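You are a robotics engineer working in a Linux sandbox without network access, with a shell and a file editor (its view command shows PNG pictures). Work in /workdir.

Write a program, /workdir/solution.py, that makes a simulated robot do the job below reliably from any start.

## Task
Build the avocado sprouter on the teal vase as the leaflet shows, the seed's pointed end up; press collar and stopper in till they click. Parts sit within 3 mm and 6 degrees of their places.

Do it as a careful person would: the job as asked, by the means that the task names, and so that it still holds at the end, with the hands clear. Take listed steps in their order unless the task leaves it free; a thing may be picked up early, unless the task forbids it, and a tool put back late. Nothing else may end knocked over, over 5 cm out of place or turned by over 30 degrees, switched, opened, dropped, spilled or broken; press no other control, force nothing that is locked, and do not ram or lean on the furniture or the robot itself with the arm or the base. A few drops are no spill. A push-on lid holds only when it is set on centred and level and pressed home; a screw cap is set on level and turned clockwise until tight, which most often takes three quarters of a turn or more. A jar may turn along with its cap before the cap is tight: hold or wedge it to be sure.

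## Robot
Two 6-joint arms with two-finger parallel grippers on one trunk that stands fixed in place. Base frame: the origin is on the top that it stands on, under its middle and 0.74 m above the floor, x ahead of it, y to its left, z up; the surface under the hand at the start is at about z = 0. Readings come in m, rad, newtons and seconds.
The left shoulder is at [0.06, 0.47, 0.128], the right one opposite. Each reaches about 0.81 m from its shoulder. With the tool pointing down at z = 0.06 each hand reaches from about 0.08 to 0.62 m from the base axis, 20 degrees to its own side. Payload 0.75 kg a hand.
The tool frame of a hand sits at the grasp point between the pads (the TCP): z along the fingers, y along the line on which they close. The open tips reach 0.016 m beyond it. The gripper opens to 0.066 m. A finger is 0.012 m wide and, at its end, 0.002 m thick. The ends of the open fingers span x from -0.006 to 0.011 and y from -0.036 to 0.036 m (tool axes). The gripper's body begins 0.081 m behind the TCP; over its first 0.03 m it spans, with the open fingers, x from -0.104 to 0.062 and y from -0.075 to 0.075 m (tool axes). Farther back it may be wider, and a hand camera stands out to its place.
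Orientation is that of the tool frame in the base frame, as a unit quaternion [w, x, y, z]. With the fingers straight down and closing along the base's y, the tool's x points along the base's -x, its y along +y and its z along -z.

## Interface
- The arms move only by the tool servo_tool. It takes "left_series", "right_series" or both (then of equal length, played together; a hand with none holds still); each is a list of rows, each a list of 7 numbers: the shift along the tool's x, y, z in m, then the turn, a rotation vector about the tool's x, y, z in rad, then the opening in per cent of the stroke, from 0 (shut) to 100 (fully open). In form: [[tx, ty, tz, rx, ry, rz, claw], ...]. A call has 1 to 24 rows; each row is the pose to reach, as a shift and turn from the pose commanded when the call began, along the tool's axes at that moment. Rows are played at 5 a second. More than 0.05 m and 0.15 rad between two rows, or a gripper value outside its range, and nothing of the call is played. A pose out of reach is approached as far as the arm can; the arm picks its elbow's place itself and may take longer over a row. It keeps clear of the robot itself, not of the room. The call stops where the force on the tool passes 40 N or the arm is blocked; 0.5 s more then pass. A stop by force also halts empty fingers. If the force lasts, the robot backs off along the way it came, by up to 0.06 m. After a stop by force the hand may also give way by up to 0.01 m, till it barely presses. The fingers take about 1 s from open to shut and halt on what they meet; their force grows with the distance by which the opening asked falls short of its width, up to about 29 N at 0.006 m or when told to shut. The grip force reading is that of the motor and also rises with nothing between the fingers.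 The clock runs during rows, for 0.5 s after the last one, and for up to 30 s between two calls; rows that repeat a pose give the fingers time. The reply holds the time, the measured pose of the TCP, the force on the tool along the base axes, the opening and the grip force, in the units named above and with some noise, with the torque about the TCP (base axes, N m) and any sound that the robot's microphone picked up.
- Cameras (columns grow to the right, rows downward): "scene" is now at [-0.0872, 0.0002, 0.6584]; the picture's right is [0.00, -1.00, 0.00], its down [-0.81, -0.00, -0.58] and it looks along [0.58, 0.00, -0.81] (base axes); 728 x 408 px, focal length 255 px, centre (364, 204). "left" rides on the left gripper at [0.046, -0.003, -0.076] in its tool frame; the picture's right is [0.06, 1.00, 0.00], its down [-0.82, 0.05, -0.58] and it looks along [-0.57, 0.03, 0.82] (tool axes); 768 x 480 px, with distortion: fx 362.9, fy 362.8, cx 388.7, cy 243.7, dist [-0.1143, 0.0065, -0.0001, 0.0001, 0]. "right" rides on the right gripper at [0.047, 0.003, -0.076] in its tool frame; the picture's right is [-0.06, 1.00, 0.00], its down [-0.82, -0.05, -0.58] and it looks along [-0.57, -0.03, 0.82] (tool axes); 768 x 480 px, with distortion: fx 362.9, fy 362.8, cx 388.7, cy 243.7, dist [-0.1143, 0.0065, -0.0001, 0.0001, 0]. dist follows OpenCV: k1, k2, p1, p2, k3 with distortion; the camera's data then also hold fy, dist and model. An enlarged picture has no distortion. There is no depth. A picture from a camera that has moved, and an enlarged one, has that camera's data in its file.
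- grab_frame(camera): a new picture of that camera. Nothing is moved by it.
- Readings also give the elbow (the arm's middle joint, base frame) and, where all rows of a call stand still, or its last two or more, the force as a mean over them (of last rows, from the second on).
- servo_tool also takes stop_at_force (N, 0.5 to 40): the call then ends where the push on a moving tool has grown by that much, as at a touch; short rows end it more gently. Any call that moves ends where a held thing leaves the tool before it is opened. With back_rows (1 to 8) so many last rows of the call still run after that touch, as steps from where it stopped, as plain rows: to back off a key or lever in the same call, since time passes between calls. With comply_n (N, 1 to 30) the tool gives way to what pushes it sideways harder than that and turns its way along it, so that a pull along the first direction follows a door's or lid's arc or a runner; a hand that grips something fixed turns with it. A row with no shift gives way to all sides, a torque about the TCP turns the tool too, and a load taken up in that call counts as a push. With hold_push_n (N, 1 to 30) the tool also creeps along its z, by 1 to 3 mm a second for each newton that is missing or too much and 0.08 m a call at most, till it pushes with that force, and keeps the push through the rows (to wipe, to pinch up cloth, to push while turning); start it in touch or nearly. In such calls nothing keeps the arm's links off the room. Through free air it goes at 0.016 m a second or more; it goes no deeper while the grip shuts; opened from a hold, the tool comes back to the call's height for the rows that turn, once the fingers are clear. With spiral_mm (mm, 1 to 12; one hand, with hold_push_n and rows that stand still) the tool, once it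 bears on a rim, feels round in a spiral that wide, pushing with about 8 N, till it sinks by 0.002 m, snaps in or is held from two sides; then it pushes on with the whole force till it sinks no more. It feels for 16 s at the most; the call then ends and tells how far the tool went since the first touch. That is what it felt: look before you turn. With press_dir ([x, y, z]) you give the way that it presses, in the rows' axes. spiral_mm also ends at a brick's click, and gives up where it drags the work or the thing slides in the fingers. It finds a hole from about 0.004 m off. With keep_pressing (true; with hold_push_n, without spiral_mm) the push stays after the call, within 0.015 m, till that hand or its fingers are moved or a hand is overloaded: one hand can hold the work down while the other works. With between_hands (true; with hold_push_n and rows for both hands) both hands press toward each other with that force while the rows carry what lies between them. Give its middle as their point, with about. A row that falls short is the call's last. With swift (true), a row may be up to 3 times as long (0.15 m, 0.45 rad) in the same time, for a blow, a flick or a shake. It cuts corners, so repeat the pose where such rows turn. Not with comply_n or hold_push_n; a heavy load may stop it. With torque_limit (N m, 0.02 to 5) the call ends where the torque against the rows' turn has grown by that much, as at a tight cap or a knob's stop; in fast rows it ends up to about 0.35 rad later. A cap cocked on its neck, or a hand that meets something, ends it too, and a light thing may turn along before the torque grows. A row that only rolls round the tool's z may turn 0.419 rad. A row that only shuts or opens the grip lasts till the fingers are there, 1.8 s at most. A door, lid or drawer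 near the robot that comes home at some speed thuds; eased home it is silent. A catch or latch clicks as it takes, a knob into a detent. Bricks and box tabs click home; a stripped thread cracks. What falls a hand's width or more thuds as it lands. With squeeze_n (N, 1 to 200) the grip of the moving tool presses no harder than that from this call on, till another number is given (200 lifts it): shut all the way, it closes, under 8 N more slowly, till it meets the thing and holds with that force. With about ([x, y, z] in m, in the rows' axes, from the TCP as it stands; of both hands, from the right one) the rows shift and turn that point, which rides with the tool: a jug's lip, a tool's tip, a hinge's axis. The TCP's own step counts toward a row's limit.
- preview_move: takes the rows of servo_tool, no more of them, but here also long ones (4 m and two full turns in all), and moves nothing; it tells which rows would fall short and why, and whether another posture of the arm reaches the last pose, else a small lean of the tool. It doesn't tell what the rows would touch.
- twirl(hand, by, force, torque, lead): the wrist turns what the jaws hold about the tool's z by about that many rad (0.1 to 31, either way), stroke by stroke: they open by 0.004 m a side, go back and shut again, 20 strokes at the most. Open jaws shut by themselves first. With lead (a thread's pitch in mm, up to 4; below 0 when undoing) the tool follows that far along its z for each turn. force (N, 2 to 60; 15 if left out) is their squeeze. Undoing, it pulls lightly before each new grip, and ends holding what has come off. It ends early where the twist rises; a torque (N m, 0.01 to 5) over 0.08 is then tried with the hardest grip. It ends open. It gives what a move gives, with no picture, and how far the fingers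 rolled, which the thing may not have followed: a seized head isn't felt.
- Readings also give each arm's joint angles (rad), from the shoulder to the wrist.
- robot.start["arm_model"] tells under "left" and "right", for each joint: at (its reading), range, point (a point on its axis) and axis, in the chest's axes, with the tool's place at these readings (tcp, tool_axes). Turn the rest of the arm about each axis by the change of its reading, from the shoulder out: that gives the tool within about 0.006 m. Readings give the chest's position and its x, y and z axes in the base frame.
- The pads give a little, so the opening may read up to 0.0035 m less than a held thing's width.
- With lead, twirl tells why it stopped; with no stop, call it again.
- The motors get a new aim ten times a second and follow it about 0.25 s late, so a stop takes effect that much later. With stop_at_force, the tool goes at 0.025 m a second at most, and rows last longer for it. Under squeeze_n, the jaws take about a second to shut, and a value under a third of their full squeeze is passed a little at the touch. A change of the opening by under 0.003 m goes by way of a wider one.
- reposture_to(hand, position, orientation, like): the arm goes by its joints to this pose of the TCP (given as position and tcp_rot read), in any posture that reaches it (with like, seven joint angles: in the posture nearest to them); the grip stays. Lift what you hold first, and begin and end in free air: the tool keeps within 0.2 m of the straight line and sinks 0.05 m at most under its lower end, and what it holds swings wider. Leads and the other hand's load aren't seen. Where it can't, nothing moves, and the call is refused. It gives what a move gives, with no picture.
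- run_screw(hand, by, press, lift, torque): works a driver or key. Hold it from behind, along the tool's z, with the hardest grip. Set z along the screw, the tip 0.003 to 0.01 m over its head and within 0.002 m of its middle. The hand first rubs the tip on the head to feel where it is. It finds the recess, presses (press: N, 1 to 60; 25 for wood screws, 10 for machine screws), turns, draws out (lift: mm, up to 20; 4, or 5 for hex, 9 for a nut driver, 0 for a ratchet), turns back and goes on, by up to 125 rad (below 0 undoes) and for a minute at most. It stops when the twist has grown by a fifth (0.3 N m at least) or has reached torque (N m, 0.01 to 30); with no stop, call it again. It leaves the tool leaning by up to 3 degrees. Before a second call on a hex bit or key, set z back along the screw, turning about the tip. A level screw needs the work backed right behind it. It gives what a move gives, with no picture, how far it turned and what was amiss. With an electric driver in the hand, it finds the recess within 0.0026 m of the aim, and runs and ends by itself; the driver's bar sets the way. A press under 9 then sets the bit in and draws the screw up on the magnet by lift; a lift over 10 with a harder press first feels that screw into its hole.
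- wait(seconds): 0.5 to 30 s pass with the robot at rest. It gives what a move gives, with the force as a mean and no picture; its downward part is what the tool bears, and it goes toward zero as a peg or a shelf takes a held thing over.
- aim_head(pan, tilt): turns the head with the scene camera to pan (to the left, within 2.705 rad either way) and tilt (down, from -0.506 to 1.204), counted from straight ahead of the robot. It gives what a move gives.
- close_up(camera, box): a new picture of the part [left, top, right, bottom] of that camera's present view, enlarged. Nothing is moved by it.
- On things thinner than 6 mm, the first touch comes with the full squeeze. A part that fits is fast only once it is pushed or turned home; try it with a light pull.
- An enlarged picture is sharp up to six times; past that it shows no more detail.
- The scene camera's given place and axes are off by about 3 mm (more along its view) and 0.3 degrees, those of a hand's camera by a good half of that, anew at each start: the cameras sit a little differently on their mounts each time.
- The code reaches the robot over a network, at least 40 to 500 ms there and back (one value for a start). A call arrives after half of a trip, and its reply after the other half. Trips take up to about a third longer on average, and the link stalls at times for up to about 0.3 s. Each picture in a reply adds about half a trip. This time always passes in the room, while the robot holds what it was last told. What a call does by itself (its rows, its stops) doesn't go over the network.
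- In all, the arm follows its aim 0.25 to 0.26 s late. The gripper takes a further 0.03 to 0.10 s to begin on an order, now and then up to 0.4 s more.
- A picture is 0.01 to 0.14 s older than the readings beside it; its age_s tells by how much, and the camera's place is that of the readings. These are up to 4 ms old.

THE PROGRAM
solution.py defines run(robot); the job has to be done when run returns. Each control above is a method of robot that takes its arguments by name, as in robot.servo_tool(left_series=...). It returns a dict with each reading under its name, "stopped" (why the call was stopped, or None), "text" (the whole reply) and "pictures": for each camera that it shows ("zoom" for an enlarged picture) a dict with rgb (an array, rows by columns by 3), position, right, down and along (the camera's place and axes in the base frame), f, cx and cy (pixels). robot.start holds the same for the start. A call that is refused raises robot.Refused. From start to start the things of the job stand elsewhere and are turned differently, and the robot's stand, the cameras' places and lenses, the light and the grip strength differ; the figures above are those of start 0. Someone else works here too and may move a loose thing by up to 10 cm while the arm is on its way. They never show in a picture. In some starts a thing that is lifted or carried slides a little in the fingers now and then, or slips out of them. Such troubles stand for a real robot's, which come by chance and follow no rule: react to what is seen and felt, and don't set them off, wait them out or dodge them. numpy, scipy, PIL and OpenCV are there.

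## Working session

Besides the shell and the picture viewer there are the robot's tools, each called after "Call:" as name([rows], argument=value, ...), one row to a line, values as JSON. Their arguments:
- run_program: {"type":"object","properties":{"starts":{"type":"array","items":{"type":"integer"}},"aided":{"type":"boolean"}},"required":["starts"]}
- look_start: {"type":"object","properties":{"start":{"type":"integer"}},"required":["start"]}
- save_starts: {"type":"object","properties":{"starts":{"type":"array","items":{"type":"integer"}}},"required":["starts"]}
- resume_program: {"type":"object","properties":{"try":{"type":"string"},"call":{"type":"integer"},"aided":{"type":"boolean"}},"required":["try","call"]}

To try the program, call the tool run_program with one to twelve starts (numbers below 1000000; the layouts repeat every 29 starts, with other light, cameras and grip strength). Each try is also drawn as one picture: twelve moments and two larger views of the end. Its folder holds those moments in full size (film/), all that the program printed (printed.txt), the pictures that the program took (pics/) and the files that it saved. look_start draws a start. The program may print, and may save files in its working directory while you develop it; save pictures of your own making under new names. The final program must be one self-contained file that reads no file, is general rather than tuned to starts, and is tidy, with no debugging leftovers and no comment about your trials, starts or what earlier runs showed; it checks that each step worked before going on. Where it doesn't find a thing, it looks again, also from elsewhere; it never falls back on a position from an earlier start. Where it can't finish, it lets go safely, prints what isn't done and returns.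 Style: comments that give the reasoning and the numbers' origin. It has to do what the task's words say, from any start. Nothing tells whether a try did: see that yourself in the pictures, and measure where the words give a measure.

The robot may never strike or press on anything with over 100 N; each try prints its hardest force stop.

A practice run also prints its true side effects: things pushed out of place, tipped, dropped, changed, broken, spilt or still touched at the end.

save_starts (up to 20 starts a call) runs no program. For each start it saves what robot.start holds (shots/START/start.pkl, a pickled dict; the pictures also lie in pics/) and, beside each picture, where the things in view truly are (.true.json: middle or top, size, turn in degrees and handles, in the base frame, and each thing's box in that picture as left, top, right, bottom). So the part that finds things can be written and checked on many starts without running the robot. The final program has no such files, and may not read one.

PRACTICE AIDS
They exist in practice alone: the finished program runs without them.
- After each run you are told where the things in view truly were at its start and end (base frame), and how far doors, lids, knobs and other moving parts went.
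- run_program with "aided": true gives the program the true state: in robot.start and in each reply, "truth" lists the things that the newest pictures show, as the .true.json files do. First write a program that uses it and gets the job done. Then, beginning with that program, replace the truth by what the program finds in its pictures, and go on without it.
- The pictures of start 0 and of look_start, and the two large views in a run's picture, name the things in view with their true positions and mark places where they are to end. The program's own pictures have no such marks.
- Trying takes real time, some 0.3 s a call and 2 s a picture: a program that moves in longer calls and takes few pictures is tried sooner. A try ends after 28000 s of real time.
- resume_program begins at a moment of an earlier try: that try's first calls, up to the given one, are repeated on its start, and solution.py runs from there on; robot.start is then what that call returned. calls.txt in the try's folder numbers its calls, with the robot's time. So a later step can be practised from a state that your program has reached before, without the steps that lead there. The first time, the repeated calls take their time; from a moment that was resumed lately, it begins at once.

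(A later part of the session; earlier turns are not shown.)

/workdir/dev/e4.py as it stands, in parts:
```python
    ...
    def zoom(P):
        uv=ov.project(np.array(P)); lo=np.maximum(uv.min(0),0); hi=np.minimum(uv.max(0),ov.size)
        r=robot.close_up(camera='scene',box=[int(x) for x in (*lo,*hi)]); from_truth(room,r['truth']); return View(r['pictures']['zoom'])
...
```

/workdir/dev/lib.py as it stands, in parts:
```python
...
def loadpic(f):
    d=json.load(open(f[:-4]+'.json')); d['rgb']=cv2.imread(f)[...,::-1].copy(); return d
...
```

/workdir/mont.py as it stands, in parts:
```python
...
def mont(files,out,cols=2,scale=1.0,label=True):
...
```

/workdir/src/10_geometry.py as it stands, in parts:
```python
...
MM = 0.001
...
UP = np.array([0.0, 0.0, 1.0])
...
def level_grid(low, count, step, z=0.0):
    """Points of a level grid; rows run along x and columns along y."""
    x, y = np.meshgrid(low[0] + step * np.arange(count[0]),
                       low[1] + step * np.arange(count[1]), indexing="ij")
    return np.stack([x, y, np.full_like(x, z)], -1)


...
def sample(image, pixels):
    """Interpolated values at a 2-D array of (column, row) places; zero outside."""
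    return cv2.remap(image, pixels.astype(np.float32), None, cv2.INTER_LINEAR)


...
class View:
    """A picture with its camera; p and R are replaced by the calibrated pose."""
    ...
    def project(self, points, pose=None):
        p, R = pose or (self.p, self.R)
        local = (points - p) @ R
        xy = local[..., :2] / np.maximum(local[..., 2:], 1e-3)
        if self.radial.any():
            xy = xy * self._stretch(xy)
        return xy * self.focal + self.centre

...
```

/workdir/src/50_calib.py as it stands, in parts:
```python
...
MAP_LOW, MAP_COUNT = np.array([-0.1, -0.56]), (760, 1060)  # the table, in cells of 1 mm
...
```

```bash
cd /workdir && cat src/50_calib.py src/60_room.py
```

```text
# ------------------------------------------------------------------ calibration on the wood grain

MAP_LOW, MAP_COUNT = np.array([-0.1, -0.56]), (760, 1060)  # the table, in cells of 1 mm
SCENE_DOUBT = np.r_[[4 * MM] * 3, [0.3 * DEG] * 3]  # the scene camera's, from the data sheet


def tints(view):
    """Red over green and green over blue as logarithms, which shade leaves alone, and where
    the picture is bright enough to tell them."""
    colour = blur(view.rgb.astype(np.float32), 1.0) + 2
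    return np.log(colour[..., :2] / colour[..., 1:]), (colour.max(2) > 42) & (view.open > 0)


def wood_tint(view, places):
    """The tint that this camera gives the table; colours are judged against it."""
    tint, bright = tints(view)
    values = sample(np.dstack([tint, bright]).astype(np.float32), view.project(places[None]))[0]
    values = values[values[:, 2] > 0.99, :2]
    return np.median(values, 0) if len(values) > 50 else None


def grain(view, wood, cells, step, pose=None):
    """The wood's grain as seen at the cells of a level grid, and where it is seen."""
    pixels = view.project(cells, pose)
    seen = (sample(wood, pixels) > 0.99).astype(np.float32)

    def mean(image, width):
        return blur(image * seen, width / step) / np.maximum(blur(seen, width / step), 1e-3)

    # The grain's lines lie some 8 mm apart; shadows are broader and noise is finer.
    shade = sample(view.log.mean(2), pixels)
    lines = mean(shade, 1.2 * MM) - mean(shade, 5 * MM)
    return lines * seen / np.sqrt(mean(lines ** 2, 15 * MM) + 0.005 ** 2), seen


def bare_wood(view):
    tint, bright = tints(view)
    wood = bright & (np.abs(tint - view.wood) < [0.14, 0.3]).all(2)
    return cv2.erode(wood.astype(np.float32), np.ones((7, 7), np.uint8))


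class Calibration:
    """The hands truly stand degrees off their readings. Matching the table's grain in hand
    pictures against the scene camera's map of it gives all cameras' and joints' errors."""

    def __init__(self, arms, overview, views):
        self.arms, self.eye = arms, overview.p.copy()
        self.scene_errors = np.zeros(6)
        self.records = []
        # Between the two arms' feet most of what the scene camera sees is table.
        middle = level_grid([0.05, -0.3], (35, 65), 10 * MM).reshape(-1, 3)
        self.wood = {"scene": wood_tint(overview, middle)}
        views = [self.correct(view) for view in views]
        cells = level_grid(MAP_LOW, MAP_COUNT, MM)
        lines, seen = np.sum([grain(view, bare_wood(view), cells, MM) for view in views], 0)
        self.lines, self.seen = lines / np.maximum(seen, 1), np.minimum(seen, 1)
        self.bare = cells[::8, ::8][self.seen[::8, ::8] > 0]

    def correct(self, view):
        """Give a picture of the scene camera its calibrated pose."""
        view.p, view.R = view.p + self.scene_errors[:3], turn(self.scene_errors[3:]) @ view.R
        view.wood = self.wood["scene"]
        return view

    def _true_places(self, places, errors):
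        """Where places on the map truly lie."""
        errors = errors[..., None, :]
        return on_plane(self.eye + errors[..., :3], apply(turn(errors[..., 3:]), places - self.eye))

    @staticmethod
    def _patch(pose, step):
        """A grid on the table below a hand camera."""
        p, R = pose
        half = min(0.24, 1.4 * p[2])
        low = np.round((p[:2] + R[:2, 2] * p[2] - half) / (2 * MM)) * 2 * MM
        return level_grid(low, [int(2 * half / step)] * 2, step)

    def _search(self, view, wood, pivot):
        """The likeliest poses of a camera that may be 8 degrees and 24 mm off about its TCP."""
        step, play, pad = 2 * MM, 12, 300
        cells = self._patch((view.p, view.R), step)
        lines, _ = grain(view, wood, cells, step)
        size = len(cells)
        row, column = np.round((cells[0, 0, :2] - MAP_LOW) / step).astype(int) + pad - play
        area = np.pad(self.lines[::2, ::2], pad)[row:, column:][:size + 2 * play, :size + 2 * play]
        corners = np.array([[0, 0], [1, 0], [0, 1], [1, 1]]) * (size - 1)
        rays = cells[corners[:, 1], corners[:, 0]] - view.p
        angles = np.arange(-8, 9, 2) * DEG
        found = []
        for vector in np.stack(np.meshgrid(angles, angles, angles), -1).reshape(-1, 3):
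            if length(vector) > 10.5 * DEG:
                continue
            R = turn(vector)
            p = pivot + R @ (view.p - pivot)
            moved = (on_plane(p, rays @ R.T) - cells[0, 0])[:, 1::-1] / step
            warp = cv2.getPerspectiveTransform(np.float32(corners), np.float32(moved))
            match = cv2.matchTemplate(area, cv2.warpPerspective(lines, warp, (size, size)),
                                      cv2.TM_CCORR)
            _, best, _, (dy, dx) = cv2.minMaxLoc(match)
            found.append((best, (p + np.array([dx - play, dy - play, 0]) * step, R @ view.R)))
        return [pose for _, pose in sorted(found, key=lambda item: -item[0])[:4]]

    def _align(self, view, wood, pose):
        """Slide the picture onto the map. Gives how alike they then are and, for each tile of
        the table, a ray of the camera, its place on the map and how firmly the grain fixes it."""
        p, R = pose
        for soften in (2.5, 1.2, 0.6):
            cells = self._patch((p, R), MM)
            lines, seen = grain(view, wood, cells, MM, (p, R))
            mine, theirs = (np.dstack([image, *np.gradient(image, MM)])
                            for image in (blur(lines, soften), blur(self.lines, soften)))
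            theirs = np.dstack([theirs, self.seen])
            use = cv2.erode(seen, np.ones((5, 5), np.uint8))[::3, ::3] > 0
            if use.sum() < 600:
                return 0.0, None
            mine, rays = mine[::3, ::3][use], (cells[::3, ::3][use] - p) @ R
            for _ in range(8):
                way = rays @ R.T
                places = on_plane(p, way)
                there = sample(theirs, (places[None, :, 1::-1] - MAP_LOW[::-1]) / MM)[0]
                miss = mine[:, 0] - there[:, 0]
                weight = (there[:, 3] > 0.99) / (1 + (miss / 0.7) ** 2)
                rows = []
                for slope in (mine[:, 1:3], there[:, 1:3]):
                    slope = np.c_[slope, -(slope * way[:, :2]).sum(1) / way[:, 2]]
                    rows.append(np.c_[slope, np.cross(places - p, slope)])
                # Slopes that the two pictures do not share are noise. Left in, they would
                # brake the slide along the grain, where the true slopes are slight.
                shared, odd = (rows[0] + rows[1]) / 2, (rows[0] - rows[1]) / 2
                firm, noise = (shared.T * weight) @ shared, (odd.T * weight) @ odd
                most = np.abs(np.linalg.eigvals(np.linalg.solve(firm + np.eye(6), noise))).max()
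                step = np.linalg.solve(firm - noise * 0.85 / max(most, 0.85) + np.eye(6),
                                       shared.T @ (weight * miss))
                p, R = p + step[:3], turn(step[3:]) @ R
                if p[2] < 0.02 or length(p - pose[0]) > 0.06:
                    return 0.0, None
        if np.count_nonzero(weight) < 600:
            return 0.0, None
        tiles = np.unique(np.floor(places[:, :2] / (len(cells) * MM / 8)), axis=0,
                          return_inverse=True)[1].ravel()
        ties = []
        for tile in np.flatnonzero(np.bincount(tiles, weight > 0) > 40):
            at = (tiles == tile) & (weight > 0)
            if np.corrcoef(mine[at, 0], there[at, 0])[0, 1] < 0.7:
                continue
            firm = (mine[at, 1:3].T * weight[at]) @ there[at, 1:3]
            values, ways = np.linalg.eigh((firm + firm.T) / 2)
            values = np.maximum(values, 0.01 * abs(values[1]))
            pull = (mine[at, 1:3] + there[at, 1:3]).T @ (weight * miss)[at] / 2
            place = places[at].mean(0)
            doubt = np.sqrt(4 / values + (0.15 * MM) ** 2)
            ties.append(((place - p) @ R, place + np.r_[ways @ (pull @ ways / values), 0],
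                         (ways / doubt).T))
        if len(ties) < 6:
            return 0.0, None
        alike = np.corrcoef(mine[weight > 0, 0], there[weight > 0, 0])[0, 1]
        return alike, [np.array(column) for column in zip(*ties)]

    def learn(self, arm, view):
        """Add a hand picture to the calibration; tells whether its grain was recognised."""
        if self.wood.get(arm.side) is None:
            self.wood[arm.side] = wood_tint(view, self.bare)
        view.wood = self.wood[arm.side]
        if view.wood is None:
            return False
        wood = bare_wood(view)
        below = on_plane(view.p, unit(view.R[:, 2] - UP))[None]
        drift = (self._true_places(below, self.scene_errors) - below)[0]
        alike, ties = self._align(view, wood, (view.p - drift, view.R))
        if alike < 0.7:  # a true match gives about 0.9, a false one under 0.5
            for pose in self._search(view, wood, arm.pose[0]):
                alike, ties = max((alike, ties), self._align(view, wood, pose),
                                  key=lambda item: item[0])
                if alike > 0.8:
                    break
        print("learn", arm.side, round(alike, 2), len(ties[0]) if ties else 0, end=" ")  # DEBUG
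        if alike < 0.65:
            print()  # DEBUG
            return False
        rays, places, firm = ties
        # The joint model leaves about 0.3 mm and 0.05 degrees of each pose unexplained.
        nudges = np.diag([0.3 * MM] * 3 + [0.05 * DEG] * 3)[:, None]
        way = rays @ view.R.T
        loose = apply(firm, (on_plane(view.p + nudges[..., :3], apply(turn(nudges[..., 3:]), way))
                             - on_plane(view.p, way))[..., :2]).reshape(6, -1)
        values, ways = np.linalg.eigh(np.eye(loose.shape[1]) + loose.T @ loose)
        self.records.append((self.arms.index(arm), view.read, rays, places, firm,
                             ways / np.sqrt(values) @ ways.T))
        self._solve()
        p0, R0 = view.p, view.R  # DEBUG
        view.p, view.R = arm.camera(view.read)
        print("moved", np.round((view.p - p0) / MM, 1), np.round(turn_vector(view.R @ R0.T) / DEG, 2), "rms", self.rms)  # DEBUG
        return True

    def _misses(self, errors):
        """For each row of errors, the weighted gaps between all rays and their places."""
        misses = []
        for index, read, rays, places, firm, whiten in self.records:
            own = errors[:, 6:].reshape(len(errors), len(self.arms), -1)[:, index]
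            p, R = self.arms[index].camera(read, own)
            gap = on_plane(p[:, None], rays @ np.swapaxes(R, 1, 2)) \
                - self._true_places(places, errors[:, :6])
            misses.append(apply(firm, gap[..., :2]).reshape(len(errors), -1) @ whiten)
        return np.concatenate(misses, 1)

    def _solve(self):
        doubt = np.r_[SCENE_DOUBT, np.tile(ARM_DOUBT, len(self.arms))]
        state = np.concatenate([self.scene_errors] + [arm.errors for arm in self.arms]) / doubt
        probes = np.r_[np.zeros((1, len(state))), np.eye(len(state)) * 1e-3]
        for _ in range(8):
            misses = self._misses((state + probes) * doubt)
            slopes = (misses[1:] - misses[0]) / 1e-3
            weighted = slopes / np.sqrt(1 + misses[0] ** 2)
            step = np.linalg.solve(weighted @ slopes.T + np.eye(len(state)),
                                   -weighted @ misses[0] - state)
            state += step
            if np.abs(step).max() < 0.005:
                break
        self.rms = round(float(np.std(misses[0])), 2)  # DEBUG
        self.scene_errors, *own = np.split(state * doubt, [6, 6 + len(ARM_DOUBT)])
        for arm, errors in zip(self.arms, own):
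            arm.errors = errors


# ------------------------------------------------------------------ keeping clear

TRAY_HALF = np.array([90, 120]) * MM
TRAY_FLOOR, TRAY_RIM, TRAY_WALL = 5 * MM, 14.5 * MM, 8 * MM
LEAFLET_WIDTH, LEAFLET_DEPTH, LEAFLET_TOP, LEAFLET_SLOPE = 0.42, 0.2, 0.265, 60 * DEG
WALL_AHEAD, WALL_RIGHT = 0.70, -0.625  # the table stands in a corner of the room
POLE = np.array([[0, 0, 0], [-0.13, 0, 0.65]])  # the mast that carries the head
# Balls (x, y, z, radius in mm) round the gripper's rail, its camera, the bracket opposite
# and its motor, in the tool frame; read off pictures of the hand.
GRIPPER = np.array(
    [(x, y, -92, 17) for x in (-20, -2, 16) for y in range(-62, 63, 25)]
    + [(51, 0, -84, 14), (-80, 0, -122, 33), (-45, 0, -135, 18)]
    + [(0, 0, z, 36) for z in (-130, -165, -200)]) * MM


def box_gap(local, half):
    """Signed distance to a box about the origin, in any number of dimensions."""
    beyond = np.abs(local) - half
    return length(np.maximum(beyond, 0)) + np.minimum(beyond.max(-1), 0)


def drum_gap(points, foot, axis, radius, height):
    along = (points - foot) @ axis
    out = length(points - foot - along[..., None] * axis)
    return box_gap(np.stack([out, along - height / 2], -1), [radius, height / 2])


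def rod_gap(points, start, end, radius):
    share = np.clip((points - start) @ (end - start) / length(end - start) ** 2, 0, 1)
    return length(points - start - share[..., None] * (end - start)) - radius


def finger_balls(opening):
    """Points along the edges of both fingers, closest at the tips, and their carriages."""
    shares = np.array([0, 0.08, 0.17, 0.3, 0.45, 0.62, 0.8, 1])[:, None, None]
    points = (FINGER[:4] + shares * (FINGER[4:8] - FINGER[:4])).reshape(-1, 3)
    balls = np.r_[np.c_[points, np.zeros(len(points))],
                  np.array([(-10, 10, -65, 17), (15, 10, -65, 17)]) * MM] + [0, opening / 2, 0, 0]
    return np.r_[balls, balls * [1, -1, 1, 1]]


def body_balls(body):
    """Points round a body's foot, waist and top."""
    ring = heading(np.arange(8) * np.pi / 4) @ swing(UP, body.axis).T * body.shape.radius
    points = np.concatenate([ring + body.at(share * body.shape.height) for share in (0, 0.5, 1)])
    return np.c_[points, np.zeros(len(points))]


class Room:
    """What is known to stand on the table, and how near an arm comes to it."""

    def __init__(self, arms):
        self.arms = arms
        self.bodies = {}  # by shape; a held part is its arm's load instead
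        self.tray = None  # its middle and its axes
        self.leaflet = None  # the middle of its front edge and its axes

    def floor(self, points):
        """The height of what a part at these points stands on."""
        if self.tray is None:
            return 0 * points[..., 2]
        local = ((points - self.tray[0]) @ self.tray[1])[..., :2]
        return TRAY_FLOOR * (box_gap(local, TRAY_HALF) < 0)

    def gaps(self, points, skip=()):
        """Distance from points to the nearest thing other than the table and the arms' links."""
        gaps = [WALL_AHEAD - points[..., 0], points[..., 1] - WALL_RIGHT,
                drum_gap(points, POLE[0], UP, 0.055, 0.035), rod_gap(points, *POLE, 0.035)]
        for arm in self.arms:
            foot = arm.shoulder * [1, 1, 0]
            gaps += [drum_gap(points, foot, UP, 0.11, 0.012), drum_gap(points, foot, UP, 0.075, 0.15)]
        for shape, body in self.bodies.items():
            if shape not in skip:
                gaps += [drum_gap(points, body.at(low), body.axis, radius, high - low)
                         for radius, low, high in shape.drums]
        if self.tray is not None:
            edge = box_gap(((points - self.tray[0]) @ self.tray[1])[..., :2], TRAY_HALF)
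            gaps.append(box_gap(np.stack([edge + TRAY_WALL / 2, points[..., 2]], -1),
                                [TRAY_WALL / 2, TRAY_RIM]))
        if self.leaflet is not None:
            local = (points - self.leaflet[0]) @ self.leaflet[1]
            gaps.append(np.maximum(
                local @ [-np.sin(LEAFLET_SLOPE), 0, np.cos(LEAFLET_SLOPE)],
                box_gap(local - [LEAFLET_DEPTH / 2, 0, 0],
                        [LEAFLET_DEPTH / 2, LEAFLET_WIDTH / 2, LEAFLET_TOP])))
        return np.min(gaps, 0)

    @staticmethod
    def _balls(arm, q, in_hand):
        joints, _, tool = arm.frames(q)
        hand = joints[..., 3:, :] + in_hand[:, :3] @ np.swapaxes(tool, -1, -2)
        shares = np.linspace(0.2, 1, 6)[:, None]
        links = [joints[..., i:i + 1, :] * (1 - shares) + joints[..., i + 1:i + 2, :] * shares
                 for i in (0, 1)]
        # The upper arm's lower half stands over its own foot and can meet nothing.
        points = np.concatenate([hand, links[0][..., 3:, :], links[1]], -2)
        return points, np.r_[in_hand[:, 3], [0.045] * 9]

    def clearance(self, arm, q, opening, load=None, skip=()):
        """For each row of true joints, the least gap of arm, hand and load; -1 out of range."""
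        # The fingers are placed to a millimetre; the rest is given 6 mm more.
        in_hand = [finger_balls(opening), GRIPPER + [0, 0, 0, 6 * MM]]
        if load is not None:
            in_hand.append(body_balls(load))
        points, radii = self._balls(arm, q, np.concatenate(in_hand))
        gaps = np.minimum(self.gaps(points, skip), points[..., 2] - self.floor(points))
        for other in self.arms:
            if other is not arm:
                joints = other.frames(other.joints)[0]
                for start, end, radius in zip(joints, joints[1:], (0.05, 0.05, 0.11)):
                    gaps = np.minimum(gaps, rod_gap(points, start, end, radius))
        read = q - arm.errors[:6]
        in_range = ((read > JOINT_LOW) & (read < JOINT_HIGH)).all(-1)
        return np.where(in_range, (gaps - radii).min(-1), -1.0)

    def shaft(self, arm, q, rise):
        """Joints for going straight up from q, as far as the arm reaches."""
        p, R = arm.forward(q)
        path = arm.inverse(p + np.outer(np.linspace(0, rise, 2 + int(rise / 0.01)), UP), R)
        read = path - arm.errors[:6]
        in_range = ((read > JOINT_LOW) & (read < JOINT_HIGH)).all(-1)
        return path[:max(1, np.cumprod(in_range).sum())]

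    def route(self, arm, goal, skip=()):
        """The shortest clear path found to the true joints goal: straight up, across by the
        joints, if need be by way of a drawn-in posture, and straight down."""
        start, paths = arm.joints, []
        rises = (0, 0.03, 0.07, 0.12, 0.18, 0.25)
        ups, downs = ([self.shaft(arm, q, rise) for rise in rises] for q in (start, goal))

        def clear(path):
            return self.clearance(arm, between(path, 0.03), max(arm.opening, arm.width),
                                  arm.load, skip)

        # Close to a thing, a shaft only has to come no closer than its foot is.
        ups, downs = ([path for path in shafts if len(path) == 1 or
                       clear(path).min() > min(clear(path[:1])[0] - MM, 5 * MM)]
                      for shafts in (ups, downs))
        for up in ups:
            for down in downs:
                a, b = up[-1], down[-1]
                high = [np.r_[q[0], -0.45, 1.55, 0, 1.7, (a[5] + b[5]) / 2] for q in (a, b)]
                lifted = (a + b) / 2 + [0, -0.25, 0, 0, 0, 0]
                for vias in ([], [lifted], [np.mean(high, 0)], high):
                    paths.append((up, np.array([a, *vias, b]), down[::-1]))
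        paths.sort(key=lambda path: length(np.diff(np.concatenate(path)[:, :3], axis=0)).sum())
        # At speed the soft joints cut corners by up to 2 cm.
        for margin, speed in ((25 * MM, 0.15), (12 * MM, 0.06)):
            for path in paths:
                gaps = clear(path[1])
                run = np.r_[0, np.cumsum(length(np.diff(arm.forward(between(path[1], 0.03))[0], axis=0)))]
                allowed = np.minimum(margin, np.minimum(gaps[0] + 0.3 * run, gaps[-1] + 0.3 * (run[-1] - run)) - MM)
                if (gaps > allowed).all() and gaps[-1] > 0:
                    return np.concatenate(path), speed
        raise Setback(f"no clear way for the {arm.side} arm")
```

```bash
cd /workdir && cat dev/lib.py dev/e4.py dev/e5.py mont.py lay.py
```

```text
import pickle,glob,sys,time,json,os
for f in sorted(glob.glob('/workdir/src/*.py')): exec(compile(open(f).read(),f,'exec'))
sys.path.insert(0,'/workdir'); from mont import mont
np.set_printoptions(precision=2,suppress=True,linewidth=200)
def loadpic(f):
    d=json.load(open(f[:-4]+'.json')); d['rgb']=cv2.imread(f)[...,::-1].copy(); return d
def mkview(d):
    v=View.__new__(View); v.__dict__.update(d); v.open=v.open.astype(np.float32); v.log=np.log(v.rgb.astype(np.float32)+12); return v
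def draw(v,bodies,crop=None,size=420,gam=0.8):
    im=(255*(v.rgb[...,::-1]/255.)**gam).astype(np.uint8)
    if crop is None: c=v.size/2; k=1; W,H=v.size
    else: c=v.project(crop[0]); k=size/2/(crop[1]*v.scale(crop[0])); W=H=size
    M=np.array([[k,0,W/2-k*c[0]],[0,k,H/2-k*c[1]]]); im=cv2.warpAffine(im,M,(int(W),int(H)),flags=cv2.INTER_CUBIC)
    op=cv2.warpAffine(v.open,M,(int(W),int(H)))>.5; im[cv2.Canny(op.astype(np.uint8)*255,50,100)>0]=(255,0,255)
    for b in bodies:
        P,_=b.edges(v,[o for o in bodies if o is not b])
        for u in v.project(P)@M[:,:2].T+M[:,2]: cv2.circle(im,tuple(np.int32(u*16)),12,(0,255,0),-1,cv2.LINE_AA,4)
    return im
import pickle
NAMES={'sprouting vase':VASE,'cork collar':COLLAR,'seed cradle':CRADLE,'avocado seed':SEED,'glass dome':DOME,'vent stopper':STOPPER}
def from_truth(room,tr):
    for t in tr:
        c=np.array(t['centre'])
        if t['name'] in NAMES: s=NAMES[t['name']]; room.bodies[s]=Body(s,c-UP*s.height/2)
        elif 'tray' in t['name']: room.tray=(c*[1,1,0],about_z((t['yaw']+90)*DEG))
        elif 'leaflet' in t['name']: R=about_z((t['yaw']+90)*DEG); room.leaflet=(c*[1,1,0]-R[:,0]*0.102,R)
def run(robot):
    arms=[Arm(robot,'left'),Arm(robot,'right')]; room=Room(arms); from_truth(room,robot.start['truth']); log=[]
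    def go(a,q): a.follow(*room.route(a,q))
    park=np.array([0,-0.45,1.55,0,1.7,0])
    for a in arms: a.follow([a.joints+[0,-.3,0,0,0,0],park])
    robot.aim_head(pan=0,tilt=1.1)
    r=robot.grab_frame(camera='scene'); from_truth(room,r['truth']); ov=View(r['pictures']['scene'])
    def zoom(P):
        uv=ov.project(np.array(P)); lo=np.maximum(uv.min(0),0); hi=np.minimum(uv.max(0),ov.size)
        r=robot.close_up(camera='scene',box=[int(x) for x in (*lo,*hi)]); from_truth(room,r['truth']); return View(r['pictures']['zoom'])
    vs=[zoom([[x,y,0] for x in xs for y in ys]) for xs in((-.06,.22),(.22,.62)) for ys in((-.48,-.03),(-.03,.42))]
    C=Calibration(arms,ov,vs)
    for a,sg in zip(arms,(1,-1)):
        for p,y,pi in (([.25,.25,.22],-50,0),([.18,.15,.16],-130,10),([.2,.22,.16],10,30)):
            try: go(a,a.inverse(np.array(p)*[1,sg,1],hand_axes(sg*y*DEG,pi*DEG)))
            except Setback as e: print(e); continue
            C.learn(a,a.look())
        for o in (66,45,25,5):
            a.grip(o*MM); v=a.look([150,60,620,354]); log.append(('finger',a.side,v,a.width))
        a.grip(STROKE)
        for s in (VASE,)+PARTS:
            b=room.bodies[s]
            if (b.p[1]>-0.05)!=(sg>0): continue
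            for k,(pi,dy) in enumerate(((0,0),(25,40),(50,-30),(55,40))):
                b=room.bodies[s]
                tgt=b.middle if s.height<.05 else b.at(s.height*.8); az=np.arctan2(*(tgt-a.shoulder)[1::-1])
                for d in (0,15,-15,30,-30,45,-45,60,-60,80,-80):
                    R=hand_axes(az+(dy+d)*DEG,pi*DEG); p=tgt-R[:,2]*(s.radius+.015)+UP*(.012 if pi>30 else .02); q=a.inverse(p,R)
                    if room.clearance(a,q[None],STROKE)[0]>.008: break
                else: print('none',s.name,pi); continue
                try: go(a,q)
                except Setback as e: print(e); continue
                e0=a.pose[0]-p; n=a.reply['clock']; ok=a.settle(p,R); print(s.name,pi,np.round(e0/MM,1),ok,round(a.reply['clock']-n,1),np.round((a.pose[0]-p)/MM,1))
                C.learn(a,a.look()); v=a.look([150,0,620,294] if s.height<.05 else [80,0,690,380]); log.append((s.name,a.side,v,room.bodies[s].p))
                if k in(0,3): v=zoom(b.middle+np.array([[.07,.07,0],[-.07,-.07,0]])); log.append((s.name,'scene',v,room.bodies[s].p))
        go(a,park)
    out=[]
    for n,c,v,x in log:
        if c=='scene': C.correct(v)
        else: a=arms[c=='right']; v.p,v.R=a.camera(v.read); v.tool=a.forward(a.true_joints(v.read))
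        d=dict(v.__dict__); del d['log']; d['open']=d['open'].astype(bool); out.append((n,c,d,x))
    print(np.round(C.scene_errors/SCENE_DOUBT,2)); [print(np.round(a.errors/ARM_DOUBT,2)) for a in arms]
    pickle.dump(out,open('views.pkl','wb'))
import pickle
def run(robot):
    arms=[Arm(robot,'left'),Arm(robot,'right')]
    park=np.array([0,-0.45,1.55,0,1.7,0])
    for a in arms: a.follow([a.joints+[0,-.3,0,0,0,0],park])
    robot.aim_head(pan=0,tilt=1.1)
    r=robot.grab_frame(camera='scene'); ov=View(r['pictures']['scene']); tr=[r['truth']]
    for xs in((-.09,.22),(.2,.7)):
        for ys in((-.5,-.04),(-.06,.4)):
            uv=ov.project(np.array([[x,y,0] for x in xs for y in ys])); lo=np.maximum(uv.min(0),0); hi=np.minimum(uv.max(0),ov.size)
            r=robot.close_up(camera='scene',box=[int(x) for x in (*lo,*hi)]); tr.append(r['truth'])
    pickle.dump(tr,open('truth.pkl','wb'))
import sys,cv2,numpy as np
def mont(files,out,cols=2,scale=1.0,label=True):
    ims=[cv2.imread(f) if isinstance(f,str) else f for f in files]
    h=max(i.shape[0] for i in ims); w=max(i.shape[1] for i in ims)
    rows=(len(ims)+cols-1)//cols
    M=np.zeros((rows*h,cols*w,3),np.uint8)
    for k,i in enumerate(ims):
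        i=i.copy()
        if label and isinstance(files[k],str): cv2.putText(i,'/'.join(files[k].split('/')[-3:]),(3,int(14/min(scale,1))),0,0.45/min(scale,1),(0,255,255),max(1,int(1/scale)))
        M[k//cols*h:k//cols*h+i.shape[0],k%cols*w:k%cols*w+i.shape[1]]=i
    if scale!=1: M=cv2.resize(M,None,fx=scale,fy=scale,interpolation=cv2.INTER_AREA if scale<1 else cv2.INTER_CUBIC)
    cv2.imwrite(out,M)
if __name__=='__main__':
    mont(sys.argv[4:],sys.argv[1],int(sys.argv[2]),float(sys.argv[3]))
import json,glob,pickle,numpy as np
for s in range(29):
    th={}
    for f in glob.glob(f'shots/{s}/pics/*.true.json'):
        for t in json.load(open(f))['things']: th[t['name']]=t
    st=pickle.load(open(f'shots/{s}/start.pkl','rb'))
    print('==',s, st['left_position'], st['right_position'], [ (k,v) for k,v in st.items() if 'head' in k])
    for n in sorted(th):
        t=th[n]; print('   ',n.ljust(22),t['centre'],t['size'],t['yaw'],t['tilt'],{k:v for k,v in t.items() if k not in('name','centre','size','yaw','tilt','box','foot_top_z')} or '')
```

Call:
run_program(starts=[29,30,31,32,33,34,35,36,37,38], aided=true)

```text
start 29: the program ran to its end; ended at 11 s after 8 calls; force stops 0; side effects: none; picture: runs/009_start29/film.png
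truly, at the start (base frame, m): sprouting vase middle [0.332, 0.074, 0.056], turned 119.0 degrees; seed cradle middle [0.438, -0.219, 0.01], turned 23.0 degrees; avocado seed middle [0.149, -0.231, 0.022], turned 28.0 degrees; glass dome middle [0.244, -0.322, 0.042], turned -26.0 degrees; cork collar middle [0.215, 0.005, 0.011], turned 158.0 degrees; vent stopper middle [0.2, -0.082, 0.013], turned -94.0 degrees; sprouter parts tray middle [0.322, -0.17, 0.007], turned -90.0 degrees; sprouter leaflet middle [0.592, -0.034, 0.133], turned -86.0 degrees
truly, at the end (base frame, m): sprouting vase middle [0.332, 0.074, 0.056], turned 119.0 degrees; seed cradle middle [0.438, -0.219, 0.01], turned 23.0 degrees; avocado seed middle [0.149, -0.231, 0.022], turned 28.0 degrees; glass dome middle [0.244, -0.322, 0.042], turned -26.0 degrees; cork collar middle [0.215, 0.005, 0.011], turned 158.0 degrees; vent stopper middle [0.2, -0.082, 0.013], turned -94.0 degrees

start 30: the program ran to its end; ended at 14 s after 8 calls; force stops 0; side effects: none; picture: runs/009_start30/film.png
truly, at the start (base frame, m): sprouting vase middle [0.326, 0.101, 0.056], turned -81.0 degrees; seed cradle middle [0.053, -0.306, 0.01], turned 24.0 degrees; avocado seed middle [0.348, -0.016, 0.022], turned -75.0 degrees; glass dome middle [0.242, -0.289, 0.047], turned 102.0 degrees; cork collar middle [0.239, -0.134, 0.016], turned 167.0 degrees; vent stopper middle [0.411, -0.236, 0.012], turned 45.0 degrees; sprouter leaflet middle [0.55, -0.024, 0.133], turned -89.0 degrees; sprouter parts tray middle [0.272, -0.22, 0.007], turned -90.0 degrees
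truly, at the end (base frame, m): sprouting vase middle [0.326, 0.101, 0.056], turned -81.0 degrees; seed cradle middle [0.053, -0.306, 0.01], turned 24.0 degrees; avocado seed middle [0.348, -0.016, 0.022], turned -75.0 degrees; glass dome middle [0.242, -0.289, 0.047], turned 102.0 degrees; cork collar middle [0.239, -0.134, 0.016], turned 167.0 degrees; vent stopper middle [0.411, -0.236, 0.012], turned 45.0 degrees; sprouter parts tray middle [0.272, -0.22, 0.007], turned -90.0 degrees

start 31: the program ran to its end; ended at 12 s after 8 calls; force stops 0; side effects: none; picture: runs/009_start31/film.png
truly, at the start (base frame, m): sprouting vase middle [0.204, 0.077, 0.056], turned 73.0 degrees; seed cradle middle [0.184, -0.033, 0.01], turned -63.0 degrees; avocado seed middle [0.417, -0.289, 0.022], turned 138.0 degrees; glass dome middle [0.246, -0.398, 0.042], turned 156.0 degrees; cork collar middle [0.257, -0.22, 0.016], turned 124.0 degrees; vent stopper middle [0.101, -0.18, 0.012], turned -116.0 degrees; sprouter leaflet middle [0.504, 0.031, 0.133], turned -93.0 degrees; sprouter parts tray middle [0.222, -0.22, 0.007], turned -90.0 degrees
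truly, at the end (base frame, m): sprouting vase middle [0.204, 0.077, 0.056], turned 73.0 degrees; seed cradle middle [0.184, -0.033, 0.01], turned -63.0 degrees; avocado seed middle [0.417, -0.289, 0.022], turned 138.0 degrees; glass dome middle [0.246, -0.398, 0.042], turned 156.0 degrees; cork collar middle [0.257, -0.22, 0.016], turned 124.0 degrees; vent stopper middle [0.101, -0.18, 0.012], turned -116.0 degrees

start 32: the program ran to its end; ended at 11 s after 8 calls; force stops 0; side effects: none; picture: runs/009_start32/film.png
truly, at the start (base frame, m): sprouting vase middle [0.288, 0.074, 0.056], turned 81.0 degrees; seed cradle middle [0.4, -0.029, 0.011], turned 40.0 degrees; avocado seed middle [0.113, -0.314, 0.022], turned 135.0 degrees; glass dome middle [0.188, -0.062, 0.042], turned 55.0 degrees; cork collar middle [0.372, -0.258, 0.016], turned 96.0 degrees; vent stopper middle [0.377, 0.149, 0.012], turned -173.0 degrees; sprouter parts tray middle [0.322, -0.17, 0.007], turned -90.0 degrees; sprouter leaflet middle [0.59, -0.091, 0.133], turned -90.0 degrees
truly, at the end (base frame, m): sprouting vase middle [0.288, 0.074, 0.056], turned 81.0 degrees; seed cradle middle [0.4, -0.029, 0.011], turned 40.0 degrees; avocado seed middle [0.113, -0.314, 0.022], turned 135.0 degrees; glass dome middle [0.188, -0.062, 0.042], turned 55.0 degrees; cork collar middle [0.372, -0.258, 0.016], turned 96.0 degrees; vent stopper middle [0.377, 0.149, 0.012], turned -173.0 degrees

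start 33: the program ran to its end; ended at 10 s after 8 calls; force stops 0; side effects: none; picture: runs/009_start33/film.png
truly, at the start (base frame, m): sprouting vase middle [0.312, 0.149, 0.056], turned 12.0 degrees; seed cradle middle [0.13, -0.237, 0.01], turned -45.0 degrees; avocado seed middle [0.424, 0.025, 0.022], turned 170.0 degrees; glass dome middle [0.319, -0.335, 0.042], turned 80.0 degrees; cork collar middle [0.381, -0.195, 0.016], turned -136.0 degrees; vent stopper middle [0.396, -0.277, 0.017], turned -151.0 degrees; sprouter parts tray middle [0.322, -0.17, 0.007], turned -90.0 degrees; sprouter leaflet middle [0.608, -0.065, 0.133], turned -86.0 degrees
truly, at the end (base frame, m): sprouting vase middle [0.312, 0.149, 0.056], turned 12.0 degrees; seed cradle middle [0.13, -0.237, 0.01], turned -45.0 degrees; avocado seed middle [0.424, 0.025, 0.022], turned 170.0 degrees; glass dome middle [0.319, -0.335, 0.042], turned 80.0 degrees; cork collar middle [0.381, -0.195, 0.016], turned -136.0 degrees; vent stopper middle [0.396, -0.277, 0.017], turned -151.0 degrees

start 34: the program ran to its end; ended at 10 s after 8 calls; force stops 0; side effects: none; picture: runs/009_start34/film.png
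truly, at the start (base frame, m): sprouting vase middle [0.273, 0.091, 0.056], turned -99.0 degrees; seed cradle middle [0.418, -0.031, 0.011], turned 35.0 degrees; avocado seed middle [0.324, -0.34, 0.022], turned 133.0 degrees; glass dome middle [0.193, -0.059, 0.042], turned 44.0 degrees; cork collar middle [0.356, -0.118, 0.016], turned -90.0 degrees; vent stopper middle [0.266, -0.129, 0.017], turned -37.0 degrees; sprouter parts tray middle [0.322, -0.17, 0.007], turned -90.0 degrees; sprouter leaflet middle [0.597, 0.022, 0.133], turned -84.0 degrees
truly, at the end (base frame, m): sprouting vase middle [0.273, 0.091, 0.056], turned -99.0 degrees; seed cradle middle [0.418, -0.031, 0.011], turned 35.0 degrees; avocado seed middle [0.324, -0.34, 0.022], turned 133.0 degrees; glass dome middle [0.193, -0.059, 0.042], turned 44.0 degrees; cork collar middle [0.356, -0.118, 0.016], turned -90.0 degrees; vent stopper middle [0.266, -0.129, 0.017], turned -37.0 degrees

start 35: the program crashed; ended at 2 s after 1 calls; force stops 0; side effects: none; picture: runs/009_start35/film.png
truly, at the start (base frame, m): sprouting vase middle [0.248, 0.066, 0.056], turned 78.0 degrees; seed cradle middle [0.111, -0.137, 0.011], turned -168.0 degrees; avocado seed middle [0.256, -0.267, 0.027], turned 90.0 degrees; glass dome middle [0.119, 0.019, 0.042], turned 131.0 degrees; cork collar middle [0.383, -0.219, 0.011], turned 93.0 degrees; vent stopper middle [0.103, -0.227, 0.013], turned -89.0 degrees; sprouter leaflet middle [0.483, 0.117, 0.133], turned -98.0 degrees; sprouter parts tray middle [0.222, -0.17, 0.007], turned -90.0 degrees
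truly, at the end (base frame, m): sprouting vase middle [0.248, 0.066, 0.056], turned 78.0 degrees; seed cradle middle [0.111, -0.137, 0.011], turned -168.0 degrees; avocado seed middle [0.256, -0.267, 0.027], turned 90.0 degrees; glass dome middle [0.119, 0.019, 0.042], turned 131.0 degrees; cork collar middle [0.383, -0.219, 0.011], turned 93.0 degrees; vent stopper middle [0.103, -0.227, 0.013], turned -89.0 degrees; sprouter parts tray middle [0.222, -0.17, 0.007], turned -90.0 degrees; sprouter leaflet middle [0.483, 0.117, 0.133], turned -98.0 degrees
STOP None ['left hand out of reach, approached as far as the arm can: row 6 (row 6: the arm is stretched; short by 0.029 m and 0.052 rad)']
Traceback (most recent call last):
  File "solution.py", line 932, in run
    for a in arms: a.follow([a.joints+[0,-.3,0,0,0,0],park])
                   ~~~~~~~~^^^^^^^^^^^^^^^^^^^^^^^^^^^^^^^^^
  File "solution.py", line 494, in follow
    raise Setback(f"the {self.side} arm was stopped: {self.reply['stopped']}")
<run_path>.Setback: the left arm was stopped: None

start 36: the program ran to its end; ended at 12 s after 8 calls; force stops 0; side effects: none; picture: runs/009_start36/film.png
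truly, at the start (base frame, m): sprouting vase middle [0.3, 0.051, 0.056], turned -82.0 degrees; seed cradle middle [0.409, 0.066, 0.01], turned -51.0 degrees; avocado seed middle [0.187, -0.072, 0.022], turned 16.0 degrees; glass dome middle [0.228, -0.342, 0.042], turned -125.0 degrees; cork collar middle [0.365, -0.153, 0.016], turned 16.0 degrees; vent stopper middle [0.312, -0.115, 0.017], turned 54.0 degrees; sprouter parts tray middle [0.322, -0.17, 0.007], turned -90.0 degrees; sprouter leaflet middle [0.605, 0.051, 0.133], turned -93.0 degrees
truly, at the end (base frame, m): sprouting vase middle [0.3, 0.051, 0.056], turned -82.0 degrees; seed cradle middle [0.409, 0.066, 0.01], turned -51.0 degrees; avocado seed middle [0.187, -0.072, 0.022], turned 16.0 degrees; glass dome middle [0.228, -0.342, 0.042], turned -125.0 degrees; cork collar middle [0.365, -0.153, 0.016], turned 16.0 degrees; vent stopper middle [0.312, -0.115, 0.017], turned 54.0 degrees

start 37: the program ran to its end; ended at 12 s after 8 calls; force stops 0; side effects: none; picture: runs/009_start37/film.png
truly, at the start (base frame, m): sprouting vase middle [0.307, 0.086, 0.056], turned 20.0 degrees; seed cradle middle [0.174, -0.227, 0.01], turned 148.0 degrees; avocado seed middle [0.309, -0.307, 0.022], turned 51.0 degrees; glass dome middle [0.291, -0.241, 0.047], turned 90.0 degrees; cork collar middle [0.361, -0.154, 0.016], turned 130.0 degrees; vent stopper middle [0.172, -0.128, 0.012], turned 29.0 degrees; sprouter parts tray middle [0.322, -0.17, 0.007], turned -90.0 degrees; sprouter leaflet middle [0.582, -0.107, 0.133], turned -97.0 degrees
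truly, at the end (base frame, m): sprouting vase middle [0.307, 0.086, 0.056], turned 20.0 degrees; seed cradle middle [0.174, -0.227, 0.01], turned 148.0 degrees; avocado seed middle [0.309, -0.307, 0.022], turned 51.0 degrees; glass dome middle [0.291, -0.241, 0.047], turned 90.0 degrees; cork collar middle [0.361, -0.154, 0.016], turned 130.0 degrees; vent stopper middle [0.172, -0.128, 0.012], turned 29.0 degrees

start 38: the program ran to its end; ended at 12 s after 8 calls; force stops 0; side effects: none; picture: runs/009_start38/film.png
truly, at the start (base frame, m): sprouting vase middle [0.319, 0.089, 0.056], turned -104.0 degrees; seed cradle middle [0.33, -0.311, 0.011], turned 60.0 degrees; avocado seed middle [0.421, 0.052, 0.022], turned 95.0 degrees; glass dome middle [0.269, -0.083, 0.047], turned 48.0 degrees; cork collar middle [0.207, -0.181, 0.013], turned -5.0 degrees; vent stopper middle [0.376, -0.142, 0.017], turned 102.0 degrees; sprouter parts tray middle [0.322, -0.17, 0.007], turned -90.0 degrees; sprouter leaflet middle [0.597, 0.001, 0.133], turned -91.0 degrees
truly, at the end (base frame, m): sprouting vase middle [0.319, 0.089, 0.056], turned -104.0 degrees; seed cradle middle [0.33, -0.311, 0.011], turned 60.0 degrees; avocado seed middle [0.421, 0.052, 0.022], turned 95.0 degrees; glass dome middle [0.269, -0.083, 0.047], turned 48.0 degrees; cork collar middle [0.207, -0.181, 0.013], turned -5.0 degrees; vent stopper middle [0.376, -0.142, 0.017], turned 102.0 degrees
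```

```bash
cd /workdir && mkdir -p /tmp/v && ls runs/009_start32/pics && python3 -c "
import cv2,glob
for f in sorted(glob.glob('runs/009_start32/pics/*.png')): print(f, cv2.imread(f).shape)
" && python3 mont.py /tmp/v/a.png 2 0.9 runs/009_start32/pics/00[5-8]*.png; python3 -c "
import pickle
st=pickle.load(open('shots/6/start.pkl','rb')); print({k:v for k,v in st.items() if k not in('pictures','arm_model','text')})"; cat runs/009_start35/calls.txt | cut -c1-600
```

```text
000_left.json
000_left.png
000_right.json
000_right.png
000_scene.json
000_scene.png
005_scene.json
005_scene.png
006_zoom.json
006_zoom.png
007_zoom.json
007_zoom.png
008_zoom.json
008_zoom.png
009_zoom.json
009_zoom.png
runs/009_start32/pics/000_left.png (480, 768, 3)
runs/009_start32/pics/000_right.png (480, 768, 3)
runs/009_start32/pics/000_scene.png (408, 728, 3)
runs/009_start32/pics/005_scene.png (408, 728, 3)
runs/009_start32/pics/006_zoom.png (408, 728, 3)
runs/009_start32/pics/007_zoom.png (408, 728, 3)
runs/009_start32/pics/008_zoom.png (408, 728, 3)
runs/009_start32/pics/009_zoom.png (408, 728, 3)
{'stopped': None, 'clock': 0.0, 'left_position': [0.2882, 0.0182, 0.2389], 'left_tcp_rot': [-0.003, 0.002, 1.0, 0.008], 'left_wrist_force': [0.4, -0.6, -0.5], 'left_ft_torque': [0.0, 0.03, -0.02], 'left_grip_width': 0.0659, 'left_gripper_force': 0.1, 'left_joint angles': [1.103, 0.654, 0.0, 0.545, 0.0, 1.958, 1.1], 'left_elbow': [0.1622, 0.2633, 0.327], 'right_position': [0.2668, -0.2324, 0.3305], 'right_tcp_rot': [-0.003, -0.001, 1.0, -0.005], 'right_wrist_force': [0.0, -0.4, -1.1], 'right_ft_torque': [-0.01, -0.04, -0.01], 'right_grip_width': 0.0658, 'right_gripper_force': 0.0, 'right_joint angles': [0.855, -0.084, 0.0, 1.321, -0.002, 1.918, 0.852], 'right_elbow': [0.085, -0.445, 0.4339], 'chest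 position': [-0.0002, -0.0, 0.128], 'chest axes': [[1.0, 0.0, 0.0], [0.0, 1.0, 0.0], [0.0, 0.0, 1.0]], 'head pan, tilt': [0.098, 0.993]}
1 1.9 s servo_tool
```

View /tmp/v/a.png

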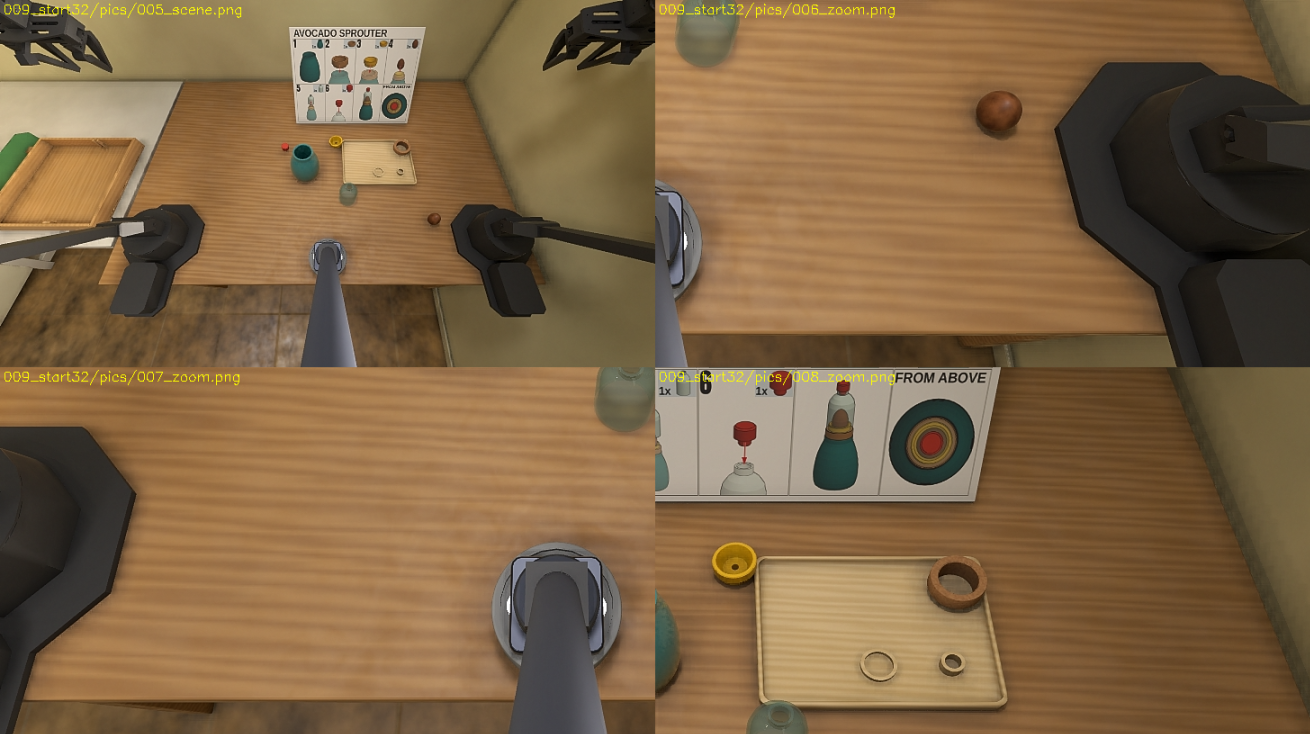

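```bash
cd /workdir && cat > dev/p1.py <<'E'
exec(open('/workdir/dev/lib.py').read())
def stitch(views):
    cells=level_grid(MAP_LOW,MAP_COUNT,MM); total=0; weight=0
    for v in views:
        px=v.project(cells); w=sample(cv2.distanceTransform(v.open.astype(np.uint8),cv2.DIST_L1,3),px)[...,None]**2
        total=total+w*sample(v.rgb.astype(np.float32),px); weight=weight+w
    eye=views[0].p
    row,col=(eye[:2]-MAP_LOW)/MM+0.5
    t=View(dict(rgb=total/np.maximum(weight,1e-6),position=eye,right=[0,1,0],down=[1,0,0],along=-UP,f=eye[2]/MM,cx=col,cy=row))
    t.open*=weight[...,0]>1
    return t
ims=[]
for s in (29,31,32,38):
    vs=[View(loadpic(f)) for f in sorted(glob.glob(f'runs/009_start{s}/pics/*zoom.png'))]
    print([np.round(v.p,4) for v in vs],[v.focal for v in vs])
    t=stitch(vs); ims.append(np.uint8(t.rgb[::-1,::-1,::-1]))
mont(ims,'/tmp/v/a.png',2,0.65)
E
python3 dev/p1.py
```

```text
[array([-0.1 , -0.  ,  0.65]), array([-0.1 , -0.  ,  0.65]), array([-0.1 , -0.  ,  0.65]), array([-0.1 , -0.  ,  0.65])] [array([848.7, 848.7]), array([848.7, 848.7]), array([842.3, 842.3]), array([842.3, 842.3])]
[array([-0.1 ,  0.  ,  0.65]), array([-0.1 ,  0.  ,  0.65]), array([-0.1 ,  0.  ,  0.65]), array([-0.1 ,  0.  ,  0.65])] [array([846.2, 846.2]), array([846.2, 846.2]), array([839.9, 839.9]), array([846.2, 846.2])]
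[array([-0.1 , -0.  ,  0.65]), array([-0.1 , -0.  ,  0.65]), array([-0.1 , -0.  ,  0.65]), array([-0.1 , -0.  ,  0.65])] [array([845.6, 845.6]), array([852.7, 852.7]), array([838.6, 838.6]), array([838.6, 838.6])]
[array([-0.1 , -0.  ,  0.65]), array([-0.1 , -0.  ,  0.65]), array([-0.1 , -0.  ,  0.65]), array([-0.1 , -0.  ,  0.65])] [array([847.1, 847.1]), array([847.1, 847.1]), array([840.5, 840.5]), array([840.5, 840.5])]
```

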